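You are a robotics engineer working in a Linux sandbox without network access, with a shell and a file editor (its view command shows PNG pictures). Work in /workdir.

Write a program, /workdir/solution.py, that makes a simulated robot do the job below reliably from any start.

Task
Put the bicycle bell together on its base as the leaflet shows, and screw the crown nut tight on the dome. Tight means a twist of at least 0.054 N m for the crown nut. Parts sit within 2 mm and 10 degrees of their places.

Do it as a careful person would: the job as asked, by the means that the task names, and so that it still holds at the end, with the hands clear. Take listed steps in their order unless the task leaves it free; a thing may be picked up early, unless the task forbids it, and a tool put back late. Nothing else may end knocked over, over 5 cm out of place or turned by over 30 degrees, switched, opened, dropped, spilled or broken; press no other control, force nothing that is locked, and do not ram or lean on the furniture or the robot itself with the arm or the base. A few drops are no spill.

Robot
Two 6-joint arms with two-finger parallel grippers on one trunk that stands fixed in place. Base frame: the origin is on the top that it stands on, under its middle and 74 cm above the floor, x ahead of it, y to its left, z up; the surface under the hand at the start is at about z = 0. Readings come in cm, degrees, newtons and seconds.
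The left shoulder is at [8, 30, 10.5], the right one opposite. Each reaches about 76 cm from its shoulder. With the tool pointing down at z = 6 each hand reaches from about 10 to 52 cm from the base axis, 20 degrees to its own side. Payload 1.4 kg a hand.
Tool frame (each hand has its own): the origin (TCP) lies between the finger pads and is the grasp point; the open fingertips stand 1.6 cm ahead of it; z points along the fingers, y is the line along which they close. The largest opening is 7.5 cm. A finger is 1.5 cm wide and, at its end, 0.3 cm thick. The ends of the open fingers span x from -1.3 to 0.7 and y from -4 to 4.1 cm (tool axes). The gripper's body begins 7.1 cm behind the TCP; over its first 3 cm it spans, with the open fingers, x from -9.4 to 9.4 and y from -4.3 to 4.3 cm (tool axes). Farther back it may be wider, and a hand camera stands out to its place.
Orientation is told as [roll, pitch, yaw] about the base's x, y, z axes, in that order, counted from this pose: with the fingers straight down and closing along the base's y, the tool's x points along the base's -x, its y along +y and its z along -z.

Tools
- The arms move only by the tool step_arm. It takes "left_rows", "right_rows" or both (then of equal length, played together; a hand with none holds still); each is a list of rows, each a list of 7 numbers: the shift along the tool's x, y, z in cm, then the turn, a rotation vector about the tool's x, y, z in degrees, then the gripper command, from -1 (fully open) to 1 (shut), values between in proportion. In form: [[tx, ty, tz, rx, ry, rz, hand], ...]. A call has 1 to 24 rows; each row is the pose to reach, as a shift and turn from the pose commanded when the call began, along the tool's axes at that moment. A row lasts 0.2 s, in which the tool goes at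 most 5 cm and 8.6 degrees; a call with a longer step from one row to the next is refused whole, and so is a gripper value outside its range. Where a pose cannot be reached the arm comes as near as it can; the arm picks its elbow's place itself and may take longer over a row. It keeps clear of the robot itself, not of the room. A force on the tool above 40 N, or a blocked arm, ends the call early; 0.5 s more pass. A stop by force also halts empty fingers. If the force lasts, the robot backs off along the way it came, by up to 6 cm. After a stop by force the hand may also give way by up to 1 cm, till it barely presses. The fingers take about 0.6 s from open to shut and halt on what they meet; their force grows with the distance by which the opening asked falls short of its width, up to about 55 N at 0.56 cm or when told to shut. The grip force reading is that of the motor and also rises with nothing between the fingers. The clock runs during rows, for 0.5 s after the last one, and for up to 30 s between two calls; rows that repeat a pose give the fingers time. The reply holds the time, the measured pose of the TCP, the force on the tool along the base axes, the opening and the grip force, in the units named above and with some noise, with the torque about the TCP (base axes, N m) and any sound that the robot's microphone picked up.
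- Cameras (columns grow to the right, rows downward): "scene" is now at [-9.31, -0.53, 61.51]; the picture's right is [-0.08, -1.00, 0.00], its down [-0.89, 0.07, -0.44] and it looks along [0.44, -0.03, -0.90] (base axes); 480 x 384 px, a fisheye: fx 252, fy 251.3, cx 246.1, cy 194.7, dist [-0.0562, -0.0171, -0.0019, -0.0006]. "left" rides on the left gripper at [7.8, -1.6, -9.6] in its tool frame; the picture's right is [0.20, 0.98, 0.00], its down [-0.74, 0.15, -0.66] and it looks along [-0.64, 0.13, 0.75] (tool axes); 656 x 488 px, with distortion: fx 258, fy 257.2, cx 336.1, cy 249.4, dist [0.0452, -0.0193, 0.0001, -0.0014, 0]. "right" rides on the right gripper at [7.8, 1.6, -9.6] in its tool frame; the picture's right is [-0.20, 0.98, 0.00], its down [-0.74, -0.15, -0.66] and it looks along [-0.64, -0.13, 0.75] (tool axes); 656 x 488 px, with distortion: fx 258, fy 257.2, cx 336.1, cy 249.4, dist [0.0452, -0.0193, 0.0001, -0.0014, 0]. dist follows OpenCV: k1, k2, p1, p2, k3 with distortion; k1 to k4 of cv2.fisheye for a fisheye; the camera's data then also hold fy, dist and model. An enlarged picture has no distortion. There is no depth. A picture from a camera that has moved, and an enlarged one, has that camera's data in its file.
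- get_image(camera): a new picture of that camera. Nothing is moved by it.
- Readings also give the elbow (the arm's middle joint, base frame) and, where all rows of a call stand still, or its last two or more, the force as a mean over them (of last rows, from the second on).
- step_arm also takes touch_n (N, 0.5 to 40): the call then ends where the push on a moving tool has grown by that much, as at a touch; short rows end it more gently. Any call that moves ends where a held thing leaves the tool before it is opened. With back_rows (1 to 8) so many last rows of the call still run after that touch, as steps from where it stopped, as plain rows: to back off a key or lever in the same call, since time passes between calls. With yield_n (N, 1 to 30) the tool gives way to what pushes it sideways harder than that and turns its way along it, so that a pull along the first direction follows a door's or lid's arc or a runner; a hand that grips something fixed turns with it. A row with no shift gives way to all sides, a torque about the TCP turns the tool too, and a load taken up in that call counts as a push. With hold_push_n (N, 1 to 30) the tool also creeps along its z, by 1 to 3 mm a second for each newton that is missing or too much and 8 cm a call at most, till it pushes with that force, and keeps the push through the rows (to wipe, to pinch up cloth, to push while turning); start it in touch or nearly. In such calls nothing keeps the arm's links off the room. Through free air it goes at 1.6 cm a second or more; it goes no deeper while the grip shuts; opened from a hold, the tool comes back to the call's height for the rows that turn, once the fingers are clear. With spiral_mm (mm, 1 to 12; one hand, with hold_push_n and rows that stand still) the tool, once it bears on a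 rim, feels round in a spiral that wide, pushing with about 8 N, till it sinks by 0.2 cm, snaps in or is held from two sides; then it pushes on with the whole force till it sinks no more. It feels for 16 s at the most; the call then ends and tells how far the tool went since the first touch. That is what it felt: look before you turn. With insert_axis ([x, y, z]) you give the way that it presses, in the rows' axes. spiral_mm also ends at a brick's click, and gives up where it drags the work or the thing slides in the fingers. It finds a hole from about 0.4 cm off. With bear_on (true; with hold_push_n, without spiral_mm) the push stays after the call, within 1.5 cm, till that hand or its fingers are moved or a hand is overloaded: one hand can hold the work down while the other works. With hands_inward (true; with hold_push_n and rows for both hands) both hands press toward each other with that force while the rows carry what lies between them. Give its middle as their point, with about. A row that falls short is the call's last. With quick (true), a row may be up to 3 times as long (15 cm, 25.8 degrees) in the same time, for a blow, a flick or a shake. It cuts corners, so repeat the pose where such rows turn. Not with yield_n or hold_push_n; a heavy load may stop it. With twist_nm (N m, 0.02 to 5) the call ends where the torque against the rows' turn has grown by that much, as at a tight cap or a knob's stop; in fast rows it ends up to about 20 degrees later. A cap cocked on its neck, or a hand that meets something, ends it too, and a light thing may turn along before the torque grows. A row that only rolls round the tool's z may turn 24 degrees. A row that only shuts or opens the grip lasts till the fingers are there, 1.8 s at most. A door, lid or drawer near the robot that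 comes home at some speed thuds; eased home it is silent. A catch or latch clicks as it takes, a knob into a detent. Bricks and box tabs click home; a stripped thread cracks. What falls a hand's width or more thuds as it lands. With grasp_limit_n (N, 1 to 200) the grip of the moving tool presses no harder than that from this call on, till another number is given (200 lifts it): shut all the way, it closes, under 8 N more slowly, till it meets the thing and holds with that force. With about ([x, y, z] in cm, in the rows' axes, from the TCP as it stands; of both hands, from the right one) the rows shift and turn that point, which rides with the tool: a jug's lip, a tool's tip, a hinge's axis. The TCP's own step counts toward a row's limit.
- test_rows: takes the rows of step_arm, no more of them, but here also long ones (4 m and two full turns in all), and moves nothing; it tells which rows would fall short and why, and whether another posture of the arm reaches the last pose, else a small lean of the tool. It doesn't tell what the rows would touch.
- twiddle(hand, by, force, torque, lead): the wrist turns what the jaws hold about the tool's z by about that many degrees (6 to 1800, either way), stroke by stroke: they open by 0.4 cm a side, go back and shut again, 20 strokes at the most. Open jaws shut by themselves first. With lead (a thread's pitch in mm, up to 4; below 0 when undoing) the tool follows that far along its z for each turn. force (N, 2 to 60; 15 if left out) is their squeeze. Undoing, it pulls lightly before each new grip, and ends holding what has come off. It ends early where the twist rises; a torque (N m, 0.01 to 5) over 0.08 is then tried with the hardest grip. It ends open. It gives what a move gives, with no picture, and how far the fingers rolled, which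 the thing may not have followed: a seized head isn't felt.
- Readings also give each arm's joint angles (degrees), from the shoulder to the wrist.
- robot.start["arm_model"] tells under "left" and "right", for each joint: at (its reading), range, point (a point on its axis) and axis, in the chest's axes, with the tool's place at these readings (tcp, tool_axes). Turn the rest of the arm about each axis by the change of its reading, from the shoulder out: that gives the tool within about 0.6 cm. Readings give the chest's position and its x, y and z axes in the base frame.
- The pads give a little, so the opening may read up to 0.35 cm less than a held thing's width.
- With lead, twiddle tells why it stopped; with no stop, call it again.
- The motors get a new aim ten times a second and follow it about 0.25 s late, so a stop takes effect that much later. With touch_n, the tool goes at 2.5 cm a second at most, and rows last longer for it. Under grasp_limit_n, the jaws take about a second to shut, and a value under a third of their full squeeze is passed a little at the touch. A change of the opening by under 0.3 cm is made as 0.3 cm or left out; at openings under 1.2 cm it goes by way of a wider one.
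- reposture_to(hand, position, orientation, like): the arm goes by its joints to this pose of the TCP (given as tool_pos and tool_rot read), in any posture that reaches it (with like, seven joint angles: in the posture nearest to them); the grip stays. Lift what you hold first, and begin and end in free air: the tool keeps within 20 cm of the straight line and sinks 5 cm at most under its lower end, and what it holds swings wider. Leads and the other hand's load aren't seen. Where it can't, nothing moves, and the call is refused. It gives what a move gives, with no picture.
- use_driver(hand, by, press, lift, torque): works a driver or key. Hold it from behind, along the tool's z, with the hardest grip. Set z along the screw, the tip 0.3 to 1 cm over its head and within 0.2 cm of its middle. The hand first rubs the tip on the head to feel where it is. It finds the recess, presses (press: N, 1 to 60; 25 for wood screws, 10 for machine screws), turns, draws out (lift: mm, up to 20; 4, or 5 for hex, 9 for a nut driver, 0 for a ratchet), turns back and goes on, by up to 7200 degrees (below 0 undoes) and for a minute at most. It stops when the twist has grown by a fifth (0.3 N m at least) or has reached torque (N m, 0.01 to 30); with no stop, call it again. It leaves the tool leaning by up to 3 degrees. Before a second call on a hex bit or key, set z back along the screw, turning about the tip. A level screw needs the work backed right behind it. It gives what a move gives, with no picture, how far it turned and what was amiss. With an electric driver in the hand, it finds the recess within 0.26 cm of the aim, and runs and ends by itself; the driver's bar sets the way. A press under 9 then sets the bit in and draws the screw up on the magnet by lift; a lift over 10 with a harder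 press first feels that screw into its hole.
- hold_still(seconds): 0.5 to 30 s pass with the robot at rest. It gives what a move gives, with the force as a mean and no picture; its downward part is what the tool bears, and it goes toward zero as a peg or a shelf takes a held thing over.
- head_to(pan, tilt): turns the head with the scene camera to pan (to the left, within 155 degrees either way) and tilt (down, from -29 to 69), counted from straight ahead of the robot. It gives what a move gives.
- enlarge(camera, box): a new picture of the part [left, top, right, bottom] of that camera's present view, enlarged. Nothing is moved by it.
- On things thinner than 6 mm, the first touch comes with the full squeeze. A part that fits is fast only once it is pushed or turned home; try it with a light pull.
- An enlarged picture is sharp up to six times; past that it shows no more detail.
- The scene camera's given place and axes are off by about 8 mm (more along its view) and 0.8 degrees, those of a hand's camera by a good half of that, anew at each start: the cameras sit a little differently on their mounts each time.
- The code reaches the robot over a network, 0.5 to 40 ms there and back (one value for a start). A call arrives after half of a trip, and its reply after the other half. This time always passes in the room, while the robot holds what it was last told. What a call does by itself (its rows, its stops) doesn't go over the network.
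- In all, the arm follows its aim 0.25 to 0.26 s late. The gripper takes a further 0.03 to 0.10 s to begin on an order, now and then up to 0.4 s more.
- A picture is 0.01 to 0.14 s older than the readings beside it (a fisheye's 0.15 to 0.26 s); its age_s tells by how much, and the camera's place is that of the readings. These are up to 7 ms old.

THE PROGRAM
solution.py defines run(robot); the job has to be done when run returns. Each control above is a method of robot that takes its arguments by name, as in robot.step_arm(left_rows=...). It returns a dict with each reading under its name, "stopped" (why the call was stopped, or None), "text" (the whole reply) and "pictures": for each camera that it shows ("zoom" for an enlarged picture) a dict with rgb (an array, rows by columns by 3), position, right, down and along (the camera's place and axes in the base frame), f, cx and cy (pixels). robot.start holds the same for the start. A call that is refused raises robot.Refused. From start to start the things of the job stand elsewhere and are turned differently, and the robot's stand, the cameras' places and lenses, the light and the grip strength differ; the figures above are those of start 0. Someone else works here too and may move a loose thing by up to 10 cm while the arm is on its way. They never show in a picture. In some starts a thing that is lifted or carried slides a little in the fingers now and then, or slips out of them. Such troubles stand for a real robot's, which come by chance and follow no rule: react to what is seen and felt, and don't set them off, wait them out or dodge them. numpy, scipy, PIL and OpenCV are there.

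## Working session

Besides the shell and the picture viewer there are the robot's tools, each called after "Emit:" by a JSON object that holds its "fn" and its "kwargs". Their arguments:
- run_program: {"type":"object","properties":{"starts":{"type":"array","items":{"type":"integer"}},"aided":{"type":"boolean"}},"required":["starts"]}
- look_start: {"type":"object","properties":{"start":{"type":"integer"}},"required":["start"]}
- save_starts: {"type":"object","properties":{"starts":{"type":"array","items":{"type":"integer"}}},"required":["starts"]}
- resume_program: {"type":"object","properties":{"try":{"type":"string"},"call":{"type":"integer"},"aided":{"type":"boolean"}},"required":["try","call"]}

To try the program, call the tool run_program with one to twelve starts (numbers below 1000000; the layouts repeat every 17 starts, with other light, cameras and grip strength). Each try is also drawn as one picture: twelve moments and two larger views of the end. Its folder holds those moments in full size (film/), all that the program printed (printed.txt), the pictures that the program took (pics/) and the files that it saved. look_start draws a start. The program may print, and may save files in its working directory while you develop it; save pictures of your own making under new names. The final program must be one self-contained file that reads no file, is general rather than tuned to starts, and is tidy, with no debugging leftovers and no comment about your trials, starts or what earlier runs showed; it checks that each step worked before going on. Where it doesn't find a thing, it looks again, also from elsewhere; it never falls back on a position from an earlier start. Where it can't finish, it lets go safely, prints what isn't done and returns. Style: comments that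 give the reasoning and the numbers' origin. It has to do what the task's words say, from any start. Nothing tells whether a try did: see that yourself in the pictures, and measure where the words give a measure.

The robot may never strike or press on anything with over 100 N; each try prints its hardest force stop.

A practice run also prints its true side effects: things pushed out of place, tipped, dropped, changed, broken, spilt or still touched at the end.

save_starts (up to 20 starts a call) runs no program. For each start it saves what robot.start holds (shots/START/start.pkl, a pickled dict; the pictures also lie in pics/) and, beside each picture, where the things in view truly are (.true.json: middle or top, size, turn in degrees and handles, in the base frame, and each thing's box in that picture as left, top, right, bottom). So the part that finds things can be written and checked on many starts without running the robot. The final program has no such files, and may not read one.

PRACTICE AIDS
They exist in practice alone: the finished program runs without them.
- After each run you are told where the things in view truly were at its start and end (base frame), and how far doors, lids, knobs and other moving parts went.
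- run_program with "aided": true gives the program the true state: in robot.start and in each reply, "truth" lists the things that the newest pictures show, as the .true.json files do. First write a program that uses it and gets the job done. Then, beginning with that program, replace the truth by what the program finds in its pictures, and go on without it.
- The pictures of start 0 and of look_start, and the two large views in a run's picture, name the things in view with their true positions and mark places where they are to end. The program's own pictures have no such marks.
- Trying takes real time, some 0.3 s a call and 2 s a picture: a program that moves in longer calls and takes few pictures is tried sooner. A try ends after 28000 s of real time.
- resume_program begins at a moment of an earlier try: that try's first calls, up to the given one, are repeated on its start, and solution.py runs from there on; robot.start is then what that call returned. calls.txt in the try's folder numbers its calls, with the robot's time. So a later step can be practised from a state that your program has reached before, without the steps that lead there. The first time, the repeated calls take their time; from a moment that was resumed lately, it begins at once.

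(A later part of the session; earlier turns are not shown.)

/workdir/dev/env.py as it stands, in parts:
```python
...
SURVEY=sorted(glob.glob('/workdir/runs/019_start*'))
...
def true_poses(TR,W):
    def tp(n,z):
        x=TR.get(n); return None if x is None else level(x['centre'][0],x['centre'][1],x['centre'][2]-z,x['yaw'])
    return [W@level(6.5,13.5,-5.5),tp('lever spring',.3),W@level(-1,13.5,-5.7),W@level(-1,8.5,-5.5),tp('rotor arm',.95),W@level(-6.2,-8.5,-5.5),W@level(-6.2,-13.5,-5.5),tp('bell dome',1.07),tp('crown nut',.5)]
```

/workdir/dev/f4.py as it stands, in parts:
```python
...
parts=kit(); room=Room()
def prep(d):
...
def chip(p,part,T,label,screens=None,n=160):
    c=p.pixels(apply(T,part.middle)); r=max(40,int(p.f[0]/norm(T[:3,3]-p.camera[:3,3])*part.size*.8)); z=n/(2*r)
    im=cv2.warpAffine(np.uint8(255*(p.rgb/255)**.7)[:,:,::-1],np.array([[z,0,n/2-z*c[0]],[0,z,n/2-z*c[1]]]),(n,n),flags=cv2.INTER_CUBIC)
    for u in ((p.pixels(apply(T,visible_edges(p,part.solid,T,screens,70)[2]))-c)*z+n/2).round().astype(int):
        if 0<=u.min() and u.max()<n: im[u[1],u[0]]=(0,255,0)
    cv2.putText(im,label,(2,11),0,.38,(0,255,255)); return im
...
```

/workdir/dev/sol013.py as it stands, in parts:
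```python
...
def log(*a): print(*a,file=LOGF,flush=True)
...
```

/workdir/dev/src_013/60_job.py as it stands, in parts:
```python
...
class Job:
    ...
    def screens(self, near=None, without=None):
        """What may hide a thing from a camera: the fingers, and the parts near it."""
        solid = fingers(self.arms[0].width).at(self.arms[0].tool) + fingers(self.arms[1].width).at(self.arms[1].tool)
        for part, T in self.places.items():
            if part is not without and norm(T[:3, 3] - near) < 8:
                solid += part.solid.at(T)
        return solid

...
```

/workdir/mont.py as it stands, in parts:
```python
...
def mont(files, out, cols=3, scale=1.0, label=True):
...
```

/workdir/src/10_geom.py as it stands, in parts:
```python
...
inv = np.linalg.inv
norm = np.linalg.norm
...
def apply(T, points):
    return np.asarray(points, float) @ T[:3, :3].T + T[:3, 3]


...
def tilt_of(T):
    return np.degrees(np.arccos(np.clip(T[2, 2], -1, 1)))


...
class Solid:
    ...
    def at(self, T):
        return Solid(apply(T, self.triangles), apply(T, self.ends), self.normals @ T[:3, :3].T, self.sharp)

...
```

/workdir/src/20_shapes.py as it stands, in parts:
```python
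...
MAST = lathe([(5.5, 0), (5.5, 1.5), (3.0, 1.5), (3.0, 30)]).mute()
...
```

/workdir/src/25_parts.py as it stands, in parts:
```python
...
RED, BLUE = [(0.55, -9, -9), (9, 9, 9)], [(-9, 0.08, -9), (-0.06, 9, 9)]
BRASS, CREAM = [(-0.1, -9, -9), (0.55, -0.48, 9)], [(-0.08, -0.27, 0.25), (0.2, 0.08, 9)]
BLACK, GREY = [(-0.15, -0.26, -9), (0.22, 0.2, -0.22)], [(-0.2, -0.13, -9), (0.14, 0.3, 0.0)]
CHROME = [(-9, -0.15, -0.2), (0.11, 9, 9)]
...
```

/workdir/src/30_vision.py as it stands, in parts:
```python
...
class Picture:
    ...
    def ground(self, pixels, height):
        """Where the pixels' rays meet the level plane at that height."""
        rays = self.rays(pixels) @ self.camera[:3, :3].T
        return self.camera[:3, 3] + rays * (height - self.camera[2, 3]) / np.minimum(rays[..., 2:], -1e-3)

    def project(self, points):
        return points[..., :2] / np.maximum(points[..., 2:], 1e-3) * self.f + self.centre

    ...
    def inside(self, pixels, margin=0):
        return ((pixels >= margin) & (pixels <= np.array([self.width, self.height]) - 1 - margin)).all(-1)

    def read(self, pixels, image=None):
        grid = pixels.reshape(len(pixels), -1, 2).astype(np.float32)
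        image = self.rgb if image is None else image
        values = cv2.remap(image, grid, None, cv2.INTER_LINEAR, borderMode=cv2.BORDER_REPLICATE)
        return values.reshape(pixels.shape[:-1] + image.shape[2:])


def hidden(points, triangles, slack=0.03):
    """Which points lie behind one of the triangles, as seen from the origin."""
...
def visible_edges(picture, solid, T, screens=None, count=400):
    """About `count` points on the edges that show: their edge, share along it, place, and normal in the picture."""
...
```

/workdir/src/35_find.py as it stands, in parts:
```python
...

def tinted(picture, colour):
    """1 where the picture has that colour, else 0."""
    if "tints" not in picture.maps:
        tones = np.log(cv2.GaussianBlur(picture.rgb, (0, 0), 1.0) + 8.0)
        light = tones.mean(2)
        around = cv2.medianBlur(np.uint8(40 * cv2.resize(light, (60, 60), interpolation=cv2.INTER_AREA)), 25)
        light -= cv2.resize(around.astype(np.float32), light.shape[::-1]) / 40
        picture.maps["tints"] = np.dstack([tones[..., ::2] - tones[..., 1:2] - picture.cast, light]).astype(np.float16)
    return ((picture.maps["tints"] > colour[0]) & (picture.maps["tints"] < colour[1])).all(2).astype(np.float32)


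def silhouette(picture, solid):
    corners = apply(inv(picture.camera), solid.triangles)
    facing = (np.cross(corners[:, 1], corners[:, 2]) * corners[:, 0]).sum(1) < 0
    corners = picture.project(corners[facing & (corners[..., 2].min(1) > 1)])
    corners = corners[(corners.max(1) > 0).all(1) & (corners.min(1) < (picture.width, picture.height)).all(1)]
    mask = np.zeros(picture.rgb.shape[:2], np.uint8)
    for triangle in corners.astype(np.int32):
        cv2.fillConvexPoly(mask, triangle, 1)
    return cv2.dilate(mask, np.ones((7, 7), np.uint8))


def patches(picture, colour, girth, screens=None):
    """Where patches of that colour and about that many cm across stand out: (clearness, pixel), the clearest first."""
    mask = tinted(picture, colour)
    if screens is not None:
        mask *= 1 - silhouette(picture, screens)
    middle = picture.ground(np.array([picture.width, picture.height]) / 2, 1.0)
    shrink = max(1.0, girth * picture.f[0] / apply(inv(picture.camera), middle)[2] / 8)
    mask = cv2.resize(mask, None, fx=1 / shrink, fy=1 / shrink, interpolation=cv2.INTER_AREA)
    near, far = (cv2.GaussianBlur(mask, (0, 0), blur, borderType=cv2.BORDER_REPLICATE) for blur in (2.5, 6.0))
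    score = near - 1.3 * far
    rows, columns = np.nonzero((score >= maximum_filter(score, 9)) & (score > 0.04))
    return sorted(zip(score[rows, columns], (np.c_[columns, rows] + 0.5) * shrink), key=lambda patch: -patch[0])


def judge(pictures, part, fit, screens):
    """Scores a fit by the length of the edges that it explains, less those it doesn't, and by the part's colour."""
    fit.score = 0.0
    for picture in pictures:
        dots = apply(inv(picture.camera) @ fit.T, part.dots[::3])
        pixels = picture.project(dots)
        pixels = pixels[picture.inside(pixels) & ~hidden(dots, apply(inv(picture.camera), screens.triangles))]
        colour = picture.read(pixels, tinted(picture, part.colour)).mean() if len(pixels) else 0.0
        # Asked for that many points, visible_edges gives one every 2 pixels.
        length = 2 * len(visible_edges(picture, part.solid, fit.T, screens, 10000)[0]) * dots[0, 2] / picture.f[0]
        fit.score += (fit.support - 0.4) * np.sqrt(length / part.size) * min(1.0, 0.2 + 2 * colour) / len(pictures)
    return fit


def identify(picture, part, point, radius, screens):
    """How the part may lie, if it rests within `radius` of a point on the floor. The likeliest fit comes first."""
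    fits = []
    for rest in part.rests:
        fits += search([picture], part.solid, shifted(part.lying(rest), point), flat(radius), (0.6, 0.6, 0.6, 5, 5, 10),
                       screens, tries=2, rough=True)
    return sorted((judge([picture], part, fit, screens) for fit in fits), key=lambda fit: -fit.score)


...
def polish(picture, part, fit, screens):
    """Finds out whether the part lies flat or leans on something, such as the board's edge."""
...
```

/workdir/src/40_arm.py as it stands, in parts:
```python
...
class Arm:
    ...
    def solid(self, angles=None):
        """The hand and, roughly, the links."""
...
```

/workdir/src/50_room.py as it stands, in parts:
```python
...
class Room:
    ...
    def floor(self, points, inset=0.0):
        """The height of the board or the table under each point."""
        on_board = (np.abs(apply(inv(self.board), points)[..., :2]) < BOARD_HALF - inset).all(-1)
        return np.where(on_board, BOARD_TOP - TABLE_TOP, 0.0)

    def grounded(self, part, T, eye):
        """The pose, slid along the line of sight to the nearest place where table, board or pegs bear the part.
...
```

View /workdir/pics/m.png

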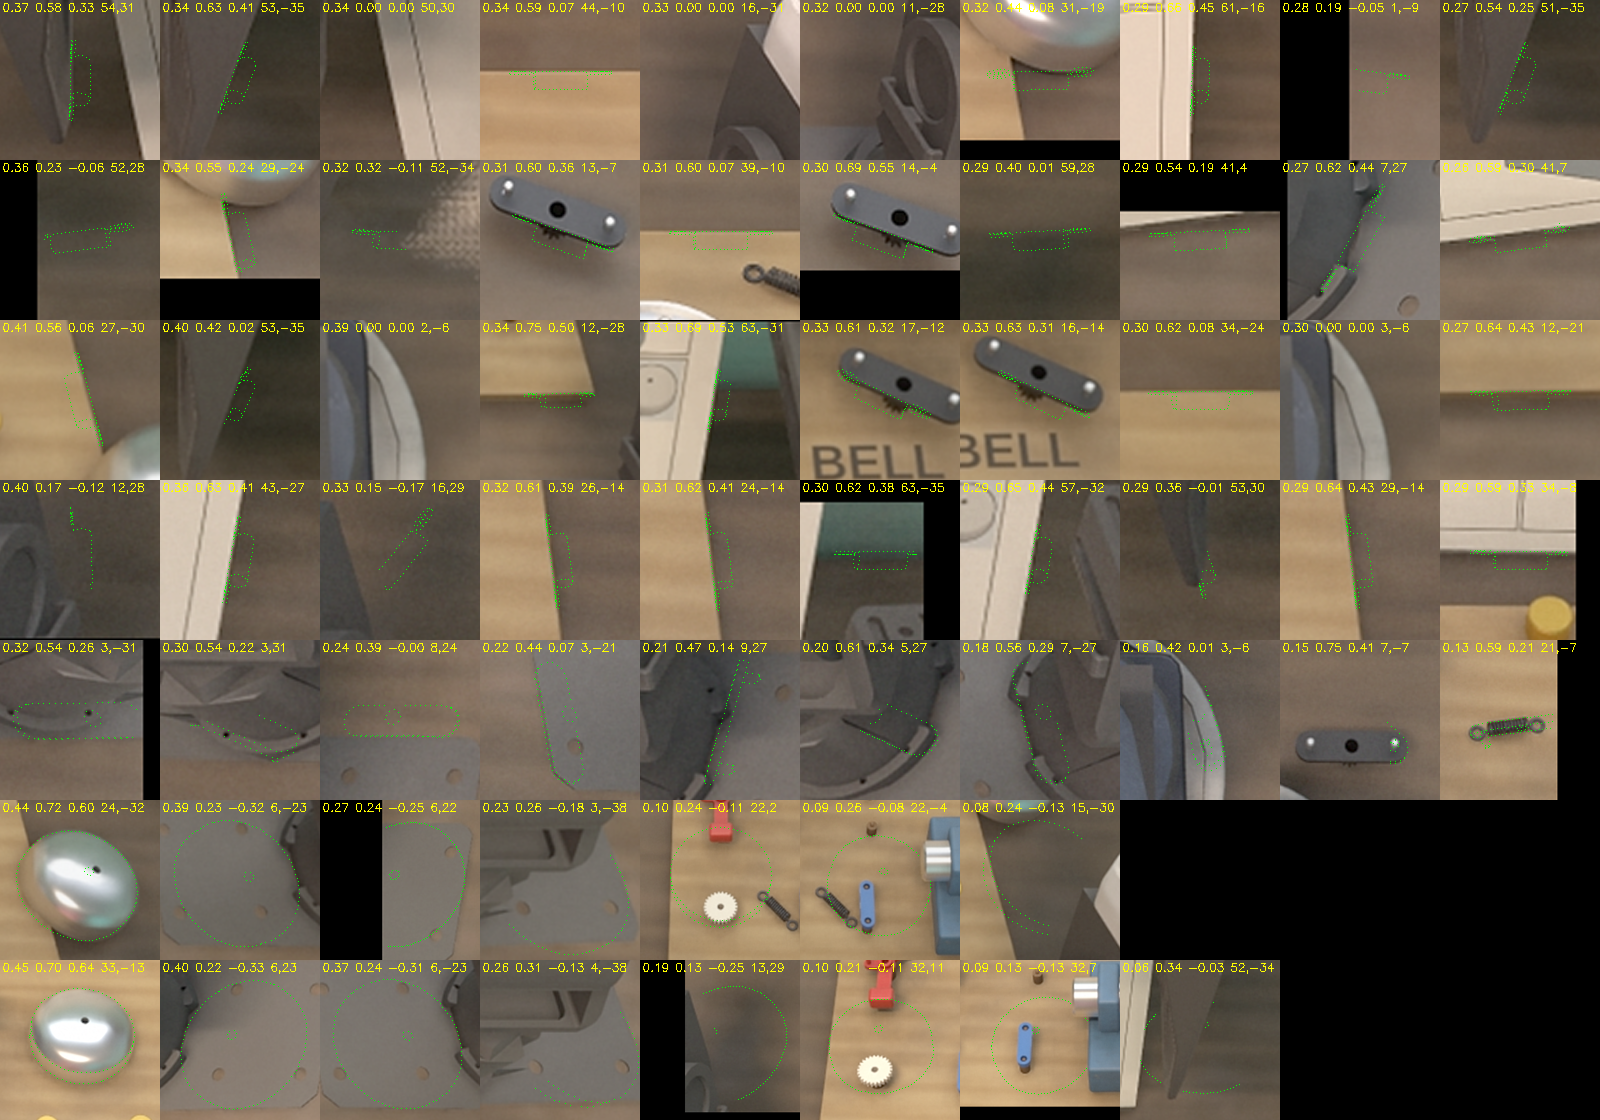

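```bash
cd /workdir && python3 - <<'EOF'
f='src/35_find.py'
s=open(f).read()
a=s.index("def tinted("); b=s.index("def silhouette"); c=s.index("def patches"); d=s.index("def identify")
s=s[:a]+'''def tinted(picture, colour, girth):
    """The picture shrunk until `girth` cm make 8 pixels, as 1 where it has that colour; and how far it was shrunk."""
    middle = picture.ground(np.array([picture.width, picture.height]) / 2, 1.0)
    shrink = max(1.0, girth * picture.f[0] / apply(inv(picture.camera), middle)[2] / 8)
    tones = np.log(cv2.resize(picture.rgb, None, fx=1 / shrink, fy=1 / shrink, interpolation=cv2.INTER_AREA) + 8.0)
    # A median follows the step between table and board, and passes over what is as small as the thing sought.
    light = tones.mean(2) - cv2.medianBlur(np.uint8(40 * tones.mean(2)), 19) / 40
    tints = np.dstack([tones[..., ::2] - tones[..., 1:2] - picture.cast, light])
    return ((tints > colour[0]) & (tints < colour[1])).all(2).astype(np.float32), shrink


'''+s[b:c]+'''def patches(picture, colour, girth, screens=None):
    """Where patches of that colour and about that many cm across stand out: (clearness, pixel), the clearest first."""
    mask, shrink = tinted(picture, colour, girth)
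    if screens is not None:
        mask *= 1 - cv2.resize(silhouette(picture, screens), mask.shape[::-1], interpolation=cv2.INTER_AREA)
    near, far = (cv2.GaussianBlur(mask, (0, 0), blur, borderType=cv2.BORDER_REPLICATE) for blur in (2.5, 6.0))
    score = near - 1.3 * far
    rows, columns = np.nonzero((score >= maximum_filter(score, 9)) & (score > 0.04))
    return sorted(zip(score[rows, columns], (np.c_[columns, rows] + 0.5) * shrink), key=lambda patch: -patch[0])


def judge(pictures, part, fit, screens):
    """Scores a fit by the edges that it explains, less those it doesn't, and by the part's colour.

    A part that is there scores 0.6 to 1.5. Parts mostly lie upright, which settles close calls.
    """
    for picture in pictures:
        dots = apply(inv(picture.camera) @ fit.T, part.dots[::3])
        pixels = picture.project(dots)
        pixels = pixels[picture.inside(pixels) & ~hidden(dots, apply(inv(picture.camera), screens.triangles))]
        mask, shrink = tinted(picture, part.colour, part.girth)
        colour = picture.read((pixels + 0.5) / shrink - 0.5, mask).mean() if len(pixels) else 0.0
        # Asked for that many points, visible_edges gives one every 2 pixels.
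        length = 2 * len(visible_edges(picture, part.solid, fit.T, screens, 10000)[0]) * dots[0, 2] / picture.f[0]
        support = fit.support - (0.35 if tilt_of(fit.T) < 30 else 0.4)
        fit.score += support * np.sqrt(length / part.size) * min(1.0, 0.1 + 2.5 * colour) / len(pictures)
    return fit


'''+s[d:]
s=s.replace("mask = np.zeros(picture.rgb.shape[:2], np.uint8)","mask = np.zeros(picture.rgb.shape[:2], np.float32)")
open(f,'w').write(s)
s=open('src/25_parts.py').read()
s=s.replace("BLACK, GREY = [(-0.15, -0.26, -9), (0.22, 0.2, -0.22)], [(-0.2, -0.13, -9), (0.14, 0.3, 0.0)]","BLACK, GREY = [(-0.15, -0.3, -9), (0.24, 0.2, -0.2)], [(-0.2, -0.13, -9), (0.14, 0.3, 0.05)]")
s=s.replace("(-0.08, -0.27, 0.25), (0.2, 0.08, 9)","(-0.08, -0.27, 0.15), (0.2, 0.08, 9)")
open('src/25_parts.py','w').write(s)
s=open('dev/f4.py').read().replace("+MAST+","+"); open('dev/f4.py','w').write(s)
EOF
cat > dev/f3.py <<'EOF'
__name__='x'; exec(open('/workdir/dev/f4.py').read()); kinds=sys.argv[1].split(',')
for d in [SURVEY[int(k)] for k in sys.argv[2:]] or SURVEY:
    t0=time.time(); pics,TR,W,screens=prep(d); use=[p for p in pics[3:] if p.kind in kinds]; TP=true_poses(TR,W); out=[]; scr={}
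    for part,T in [list(zip(parts,TP))[k] for k in (0,2,3,4,5,6,7,8,1)]:
        c=sorted([(s,k,px) for k,p in enumerate(use) for s,px in patches(p,part.colour,part.girth,screens) if p.inside(px,12)],key=lambda x:-x[0]); done=[]; best=None; false=-1
        for s,k,px in c:
            p=use[k]; g=p.ground(px,.5); g=p.ground(px,room.floor(g)+.5); g[2]-=.5
            if any(norm(g-h)<1. for h in done) or norm(g[:2])<6.5 or norm(np.abs(g[:2])-(6,30))<12 or g[0]>W[0,3]+20: continue
            done.append(g); f=identify(p,part,g,.3*part.size+.3,screens)[0]; G=room.grounded(part,f.T,p.camera[:3,3])
            e=min(norm(apply(G,part.middle)-apply(X,part.middle)) for q,X in zip(parts,TP) if X is not None and q.name[-4:]==part.name[-4:]) if T is not None else 9
            if e>1.5: false=max(false,f.score)
            if best is None or f.score>best[0]: best=(f.score,e,G,len(done))
            if len(done)>=5: break
        if best is None: out.append(part.name.split()[-1]+' none'); continue
        if best[0]>.3: screens+=part.solid.at(best[2])
        out.append(f"{part.name.split()[-1]} {'' if best[1]<1.5 else '!!'}{best[0]:.2f} #{best[3]} e{best[1]:.1f} t{tilt_of(best[2]):.0f}"+(f" f{false:.2f}" if false>.2 else ''))
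    print(d[-3:],round(time.time()-t0),'|'.join(out))
EOF
(python3 dev/f3.py tile 0 1 2 3 4 5 > /tmp/a.txt 2>&1 &  python3 dev/f3.py tile 6 7 8 9 10 11 > /tmp/b.txt 2>&1; wait; cat /tmp/a.txt /tmp/b.txt);(python3 dev/f3.py left,right 0 1 2 3 4 5 > /tmp/a.txt 2>&1 &  python3 dev/f3.py left,right 6 7 8 9 10 11 > /tmp/b.txt 2>&1; wait; cat /tmp/a.txt /tmp/b.txt)
```

```text
102 20 lever 0.99 #1 e0.1 t1|gear 1.35 #1 e0.1 t3 f0.22|link 1.15 #1 e0.1 t3|arm 1.04 #2 e0.1 t1 f0.23|ring 1.66 #1 e0.1 t3 f0.65|ring 1.61 #1 e0.1 t1 f0.65|dome 0.55 #1 e0.3 t4|nut 1.42 #1 e0.1 t1 f0.22|spring 1.12 #2 e0.1 t1 f0.40
103 21 lever 1.09 #1 e0.1 t1|gear 1.30 #1 e0.1 t1|link 1.16 #1 e0.1 t1|arm 1.02 #2 e0.1 t2|ring 1.62 #3 e1.0 t2 f0.73|ring 1.58 #2 e1.0 t4 f0.73|dome 0.58 #1 e0.5 t7|nut 1.36 #1 e0.1 t2|spring 1.15 #4 e0.1 t4 f0.28
105 20 lever 1.00 #1 e0.1 t1|gear 1.30 #1 e0.0 t5|link 1.17 #1 e0.1 t4|arm 0.99 #3 e0.1 t2|ring 1.59 #2 e0.1 t2 f0.81|ring 1.36 #2 e0.1 t3 f0.81|dome 0.42 #1 e0.1 t2|nut 1.49 #1 e0.1 t2|spring 1.13 #1 e0.1 t6 f0.51
106 18 lever 1.06 #1 e0.1 t1|gear 1.21 #1 e0.0 t2|link 1.11 #1 e0.1 t4|arm 1.08 #1 e0.0 t5|ring 1.60 #3 e0.0 t4 f0.85|ring 1.51 #2 e0.0 t1 f0.85|dome 0.61 #1 e0.1 t2|nut 1.38 #1 e0.1 t3 f0.22|spring 1.04 #1 e0.1 t1 f0.57
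108 20 lever 1.04 #1 e0.1 t1|gear 1.34 #1 e0.1 t2 f0.36|link 1.13 #1 e0.1 t2|arm 1.10 #1 e0.1 t1|ring 1.57 #3 e0.1 t4 f0.54|ring 0.72 #2 e0.4 t2 f0.54|dome 0.48 #1 e0.3 t2|nut 1.44 #1 e0.2 t2 f0.26|spring 0.87 #1 e0.1 t3 f0.39
109 19 lever 0.98 #1 e0.1 t1|gear 0.90 #1 e0.2 t176|link 1.09 #1 e0.1 t12|arm 0.94 #2 e0.1 t1|ring 1.58 #2 e0.0 t4 f0.62|ring 1.50 #2 e0.0 t2 f0.62|dome 0.50 #1 e0.6 t6|nut 1.05 #1 e0.1 t2 f0.36|spring 1.01 #1 e0.1 t1 f0.43
110 19 lever 1.01 #1 e0.1 t2|gear 1.34 #1 e0.1 t2|link 1.16 #1 e0.1 t2|arm 1.11 #1 e0.1 t1|ring 1.87 #1 e0.1 t9 f1.03|ring !!1.03 #1 e10.4 t6 f1.03|dome !!0.69 #1 e1.7 t3 f0.69|nut 1.40 #1 e0.1 t4|spring 1.13 #3 e0.1 t3 f0.22
112 21 lever 1.05 #1 e0.1 t2|gear 1.25 #1 e0.1 t3|link 1.16 #1 e0.1 t1|arm 1.05 #2 e0.1 t6|ring 1.60 #2 e0.1 t5 f0.68|ring 1.35 #2 e0.0 t3 f0.68|dome 0.49 #1 e0.1 t0|nut 1.08 #1 e0.1 t0|spring !!0.43 #4 e9.2 t3 f0.43
113 21 lever 1.02 #1 e0.1 t2|gear 1.31 #1 e0.1 t3|link 1.16 #1 e0.1 t7 f0.27|arm 1.09 #2 e0.0 t2 f0.21|ring 1.61 #2 e1.0 t3 f0.76|ring 1.56 #2 e0.0 t3 f0.76|dome 0.58 #1 e0.1 t1|nut 1.53 #1 e0.1 t2|spring 0.50 #2 e0.5 t6 f0.45
115 20 lever 0.99 #1 e0.1 t1|gear 1.30 #1 e0.1 t2|link 1.13 #1 e0.0 t3|arm 0.99 #1 e0.0 t1|ring 1.61 #3 e0.0 t3 f0.71|ring 1.56 #1 e0.0 t3 f0.71|dome 0.65 #1 e0.1 t2|nut 1.12 #1 e0.1 t11 f0.22|spring 1.01 #1 e0.0 t3 f0.39
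116 19 lever 0.98 #1 e0.1 t1|gear 1.36 #1 e0.1 t2 f0.20|link 1.16 #1 e0.1 t11|arm 1.04 #1 e0.1 t1 f0.25|ring 1.61 #2 e0.1 t2 f0.73|ring 1.57 #2 e0.1 t2 f0.73|dome 0.69 #1 e0.1 t2|nut 1.47 #1 e0.1 t3 f0.27|spring 1.02 #2 e0.1 t4 f0.59
118 16 lever 1.00 #1 e0.1 t1|gear 1.27 #1 e0.1 t3|link 1.17 #1 e0.1 t7|arm 0.81 #2 e0.2 t25 f0.36|ring 1.89 #1 e0.1 t14 f0.77|ring 1.81 #1 e0.1 t11 f0.77|dome !!0.60 #1 e2.7 t179 f0.60|nut 1.40 #1 e0.1 t4|spring 1.14 #2 e0.1 t7 f0.34
102 26 lever 1.21 #1 e0.1 t3|gear 1.29 #1 e0.1 t1 f0.39|link 1.21 #1 e0.2 t16|arm 1.23 #2 e0.1 t1 f0.22|ring 1.49 #5 e0.0 t6 f0.55|ring 1.39 #4 e0.0 t4 f0.55|dome 0.42 #1 e0.5 t12|nut 1.32 #2 e0.0 t1|spring 1.09 #5 e0.1 t5 f0.44
103 23 lever 1.26 #1 e0.1 t2|gear 1.39 #1 e0.1 t2|link 1.30 #2 e1.2 t3|arm 1.22 #2 e0.1 t0 f0.41|ring 1.76 #2 e0.0 t3 f0.57|ring 1.68 #1 e0.1 t1 f0.57|dome 0.61 #1 e0.2 t6|nut 1.24 #1 e0.2 t1 f1.05|spring 1.14 #5 e0.1 t1 f0.30
105 25 lever 1.10 #2 e0.1 t1|gear 1.33 #1 e0.1 t2 f0.21|link 1.34 #2 e0.2 t18|arm 1.16 #1 e0.1 t1 f0.45|ring 1.69 #3 e1.3 t1 f0.62|ring 1.60 #2 e0.1 t3 f0.62|dome 0.38 #1 e0.4 t8|nut 1.34 #1 e0.2 t1 f1.05|spring 1.02 #4 e0.1 t1 f0.23
106 24 lever 1.20 #2 e0.1 t4|gear 1.35 #1 e0.1 t2 f0.30|link 1.19 #1 e0.2 t19|arm 1.32 #4 e0.2 t1 f0.30|ring 1.49 #3 e1.2 t3 f0.72|ring 1.56 #3 e0.1 t12 f0.72|dome 0.65 #2 e0.1 t1|nut 1.40 #1 e0.1 t0 f1.08|spring 0.77 #4 e0.1 t0 f0.32
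108 23 lever 1.28 #2 e0.0 t0|gear 1.34 #2 e0.1 t2|link 1.18 #1 e0.2 t21|arm 1.11 #1 e0.1 t2 f0.58|ring 1.62 #1 e0.0 t2|ring 1.41 #1 e0.8 t2|dome 0.64 #1 e0.2 t2|nut 1.08 #2 e0.2 t176 f1.07|spring 0.92 #1 e0.1 t0 f0.56
109 24 lever 1.21 #2 e0.1 t2|gear 1.38 #1 e0.1 t1|link 1.22 #2 e1.1 t4|arm 1.13 #1 e0.1 t1 f0.34|ring 1.44 #2 e0.1 t3 f0.54|ring 1.34 #2 e1.3 t5 f0.54|dome 0.49 #1 e0.5 t169|nut 1.20 #1 e0.2 t1 f1.18|spring !!0.20 #5 e9.0 t1
110 25 lever 1.23 #1 e0.1 t3|gear 1.57 #1 e0.1 t1 f0.38|link 1.21 #2 e0.2 t20|arm 1.20 #2 e0.1 t0 f0.35|ring 1.66 #3 e0.1 t14 f0.43|ring 1.57 #2 e0.1 t1 f0.43|dome 0.59 #1 e0.2 t9|nut 1.30 #1 e0.1 t5 f0.69|spring 1.10 #4 e0.1 t2 f0.41
112 24 lever 1.23 #1 e0.1 t3|gear 1.41 #1 e0.1 t2|link 1.22 #2 e0.2 t19|arm 1.00 #2 e0.1 t9 f0.37|ring 1.68 #3 e0.1 t4 f0.60|ring 1.64 #2 e0.0 t1 f0.60|dome 0.64 #1 e0.2 t1|nut 1.41 #1 e0.1 t3 f0.22|spring !!0.52 #2 e10.5 t92 f0.52
113 25 lever 1.19 #2 e0.1 t3|gear 1.47 #1 e0.1 t2 f0.22|link 1.13 #3 e0.1 t3 f0.22|arm 1.20 #5 e0.1 t1 f0.54|ring 1.53 #1 e0.1 t1 f0.60|ring 1.42 #1 e0.8 t2 f0.60|dome 0.17 #1 e0.4 t4|nut 1.31 #1 e0.2 t0 f0.21|spring !!0.41 #5 e15.2 t98 f0.41
115 24 lever 1.19 #2 e0.1 t3|gear 1.37 #1 e0.1 t2 f0.21|link 1.35 #1 e0.1 t17|arm 1.20 #5 e0.1 t1|ring 1.38 #3 e0.0 t4 f0.72|ring 1.36 #2 e0.1 t3 f0.72|dome 0.69 #1 e0.1 t2|nut 1.01 #1 e0.1 t83 f0.94|spring 1.02 #2 e0.2 t6 f0.29
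116 23 lever 1.18 #1 e0.1 t2|gear 1.39 #1 e0.1 t1|link 1.15 #1 e0.2 t18 f0.21|arm 1.16 #4 e0.2 t0|ring 1.49 #3 e1.3 t5 f0.99|ring 1.56 #3 e0.7 t13 f0.99|dome 0.69 #1 e0.1 t1|nut 1.44 #2 e0.1 t3 f1.39|spring !!0.40 #1 e19.0 t93 f0.40
118 25 lever 1.27 #1 e0.1 t2 f0.22|gear 1.46 #1 e0.1 t1|link 1.25 #1 e0.2 t18|arm 1.16 #1 e0.1 t0 f0.41|ring 1.48 #3 e0.0 t1 f0.54|ring 1.43 #2 e1.3 t1 f0.54|dome 0.52 #1 e0.3 t2|nut 1.32 #1 e0.0 t1 f0.88|spring 1.03 #4 e0.1 t5 f0.30
```

```bash
cd /workdir && cat > dev/f5.py <<'EOF'
__name__='x'; exec(open('/workdir/dev/f4.py').read()); rows=[]
for k,pi in [(7,1),(8,1),(10,1),(6,7),(11,7),(8,7),(0,7),(2,3)]:
    pics,TR,W,screens=prep(SURVEY[k]); part=parts[pi]; T=true_poses(TR,W)[pi]; row=[]; m=apply(T,part.middle)
    for p in pics[3:]:
        c=p.pixels(m)
        if not p.inside(c,25) or apply(inv(p.camera),m)[2]<5: continue
        P=patches(p,part.colour,part.girth,screens); r=[(i,s) for i,(s,px) in enumerate(P) if norm(px-c)<40]
        g=m.copy(); g[2]=room.floor(g); f=identify(p,part,g,.3*part.size+.3,screens)[0]; f2=polish(p,part,f,screens)
        row.append(chip(p,part,f2.T,f"{p.kind[0]} {r[0][1] if r else 0:.2f} s{f.score:.2f}>{f2.support:.2f}/{f2.score:.2f} t{tilt_of(f2.T):.0f}",screens,220))
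    print(TR[part.name]); rows+=(row+[np.zeros((220,220,3),np.uint8)]*7)[:7]
mont(rows,'pics/m.png',7)
EOF
python3 dev/f5.py | cut -c1-150
```

```text
{'name': 'lever spring', 'centre': [38.8, -17.6, 0.9], 'size': [3.2, 0.7, 0.6], 'yaw': 148.0, 'tilt': 25, 'foot_top_z': [0.0, 1.8]}
{'name': 'lever spring', 'centre': [36.8, -14.9, 0.8], 'size': [3.2, 0.7, 0.6], 'yaw': 104.0, 'tilt': 18, 'foot_top_z': [0.0, 1.6]}
{'name': 'lever spring', 'centre': [37.0, -10.4, 0.3], 'size': [3.2, 0.7, 0.6], 'yaw': 68.0, 'tilt': 0, 'foot_top_z': [0.0, 0.6]}
{'name': 'bell dome', 'centre': [23.8, -30.5, 1.6], 'size': [5.8, 5.8, 2.2], 'yaw': 77.0, 'tilt': 11, 'foot_top_z': [-0.1, 3.3]}
{'name': 'bell dome', 'centre': [28.0, -20.0, 1.1], 'size': [5.8, 5.8, 2.2], 'yaw': -133.0, 'tilt': 0, 'foot_top_z': [0.0, 2.2]}
{'name': 'bell dome', 'centre': [38.5, -8.5, 2.0], 'size': [5.8, 5.8, 2.2], 'yaw': -90.0, 'tilt': 0, 'foot_top_z': [0.9, 3.1]}
{'name': 'bell dome', 'centre': [34.1, -20.1, 1.7], 'size': [5.8, 5.8, 2.2], 'yaw': -92.0, 'tilt': 12, 'foot_top_z': [0.0, 3.3]}
{'name': 'keeper link', 'centre': [27.0, 6.5, 1.9], 'size': [2.9, 0.8, 0.3], 'yaw': 0.0, 'tilt': 0, 'foot_top_z': [1.7, 2.0]}
```

View /workdir/pics/m.png

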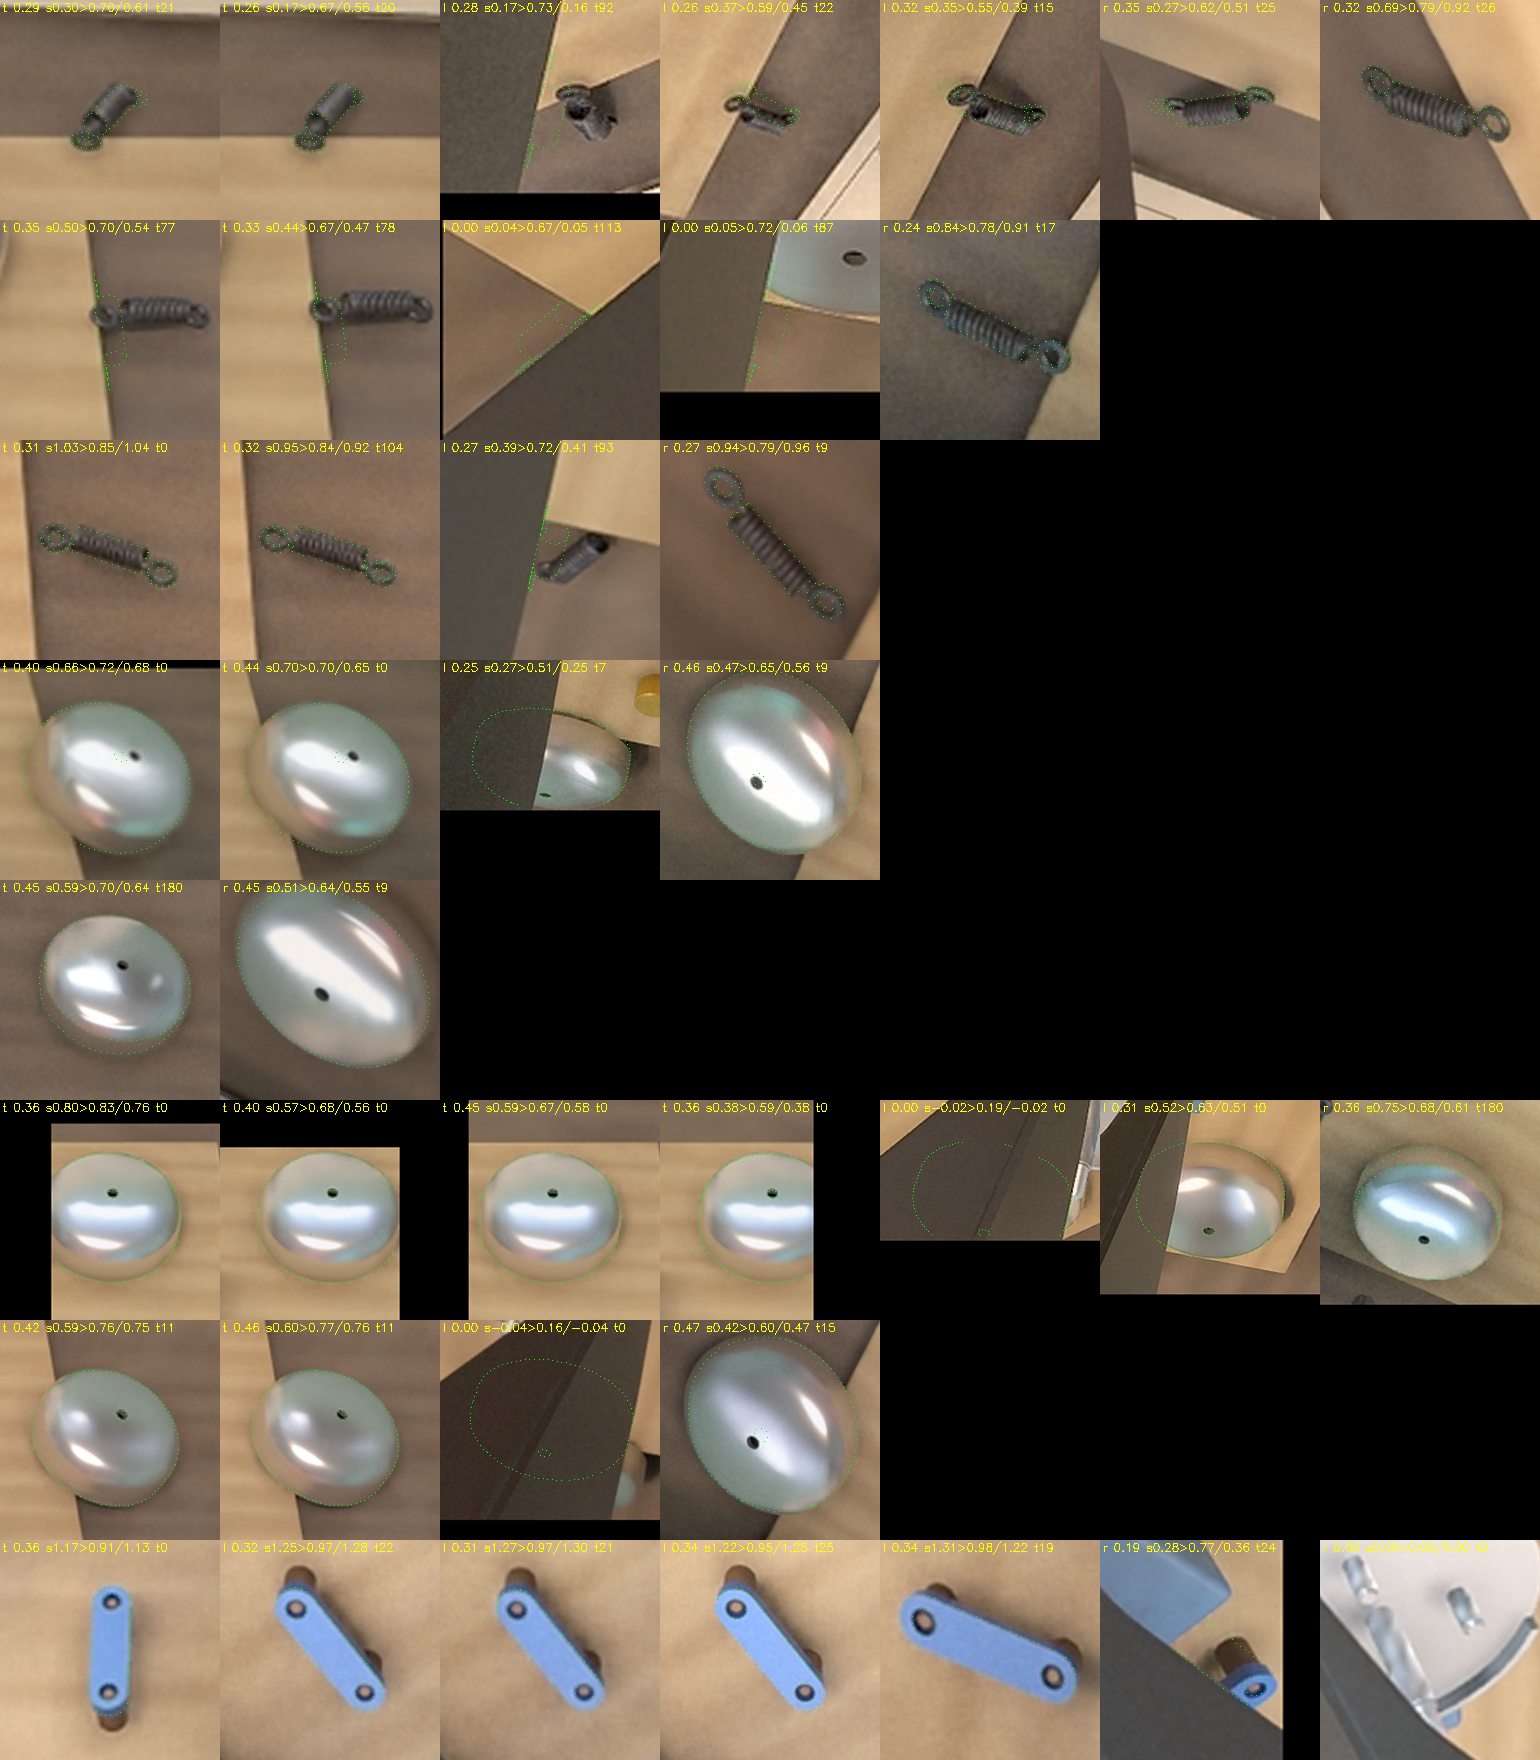

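```bash
cd /workdir; ls; ls src dev runs; wc -l src/*.py; cat dev/build.sh
```

```text
__pycache__
dev
mont.py
pics
runs
shots
solution.py
src
start0
dev:
a4.py
a7.pkl
a7.py
a7b.py
a7c.py
a7d.py
base2.pkl
baseT.pkl
build.sh
c_base.py
c_base2.py
c_dome.py
c_finger.py
c_finger2.py
c_more.py
c_parts.py
c_pegs.py
calib.py
calib2.py
e1.py
e2.py
e3.py
e4.py
e5.py
env.py
f1.py
f2.py
f3.py
f4.py
f5.py
finger.pkl
finger2.pkl
kin.py
lib0.py
old_vision.py
s1.py
s2.py
s3.py
s4.py
sol013.py
src_013
t1.py
t1b.py
t2.py
tools.py
x0.py
x1.py
x2.py
x3.py
x4.py
x5.py
x6.py

runs:
002_start0
003_start0
004_start0
005_start0
006_start0
006_start4
007_start0
007_start1
007_start11
007_start3
007_start4
007_start9
008_start0
009_start0
010_start0
010_start4
010_start9
011_start12
011_start2
012_start12
013_start12
014_start12
015_start12
016_start12
017_start12
018_start12
019_start102
019_start103
019_start105
019_start106
019_start108
019_start109
019_start110
019_start112
019_start113
019_start115
019_start116
019_start118

src:
10_geom.py
20_shapes.py
25_parts.py
30_vision.py
35_find.py
40_arm.py
50_room.py
55_plan.py
60_job.py
  223 src/10_geom.py
  121 src/20_shapes.py
   87 src/25_parts.py
  259 src/30_vision.py
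   91 src/35_find.py
  216 src/40_arm.py
  112 src/50_room.py
  139 src/55_plan.py
  226 src/60_job.py
 1474 total
#!/bin/bash
# dev/build.sh extra... : solution.py = src + extras
cd /workdir; cat src/*.py > solution.py; for f in "$@"; do echo >> solution.py; cat dev/$f.py >> solution.py; done; python3 -m py_compile solution.py && wc -l solution.py
```

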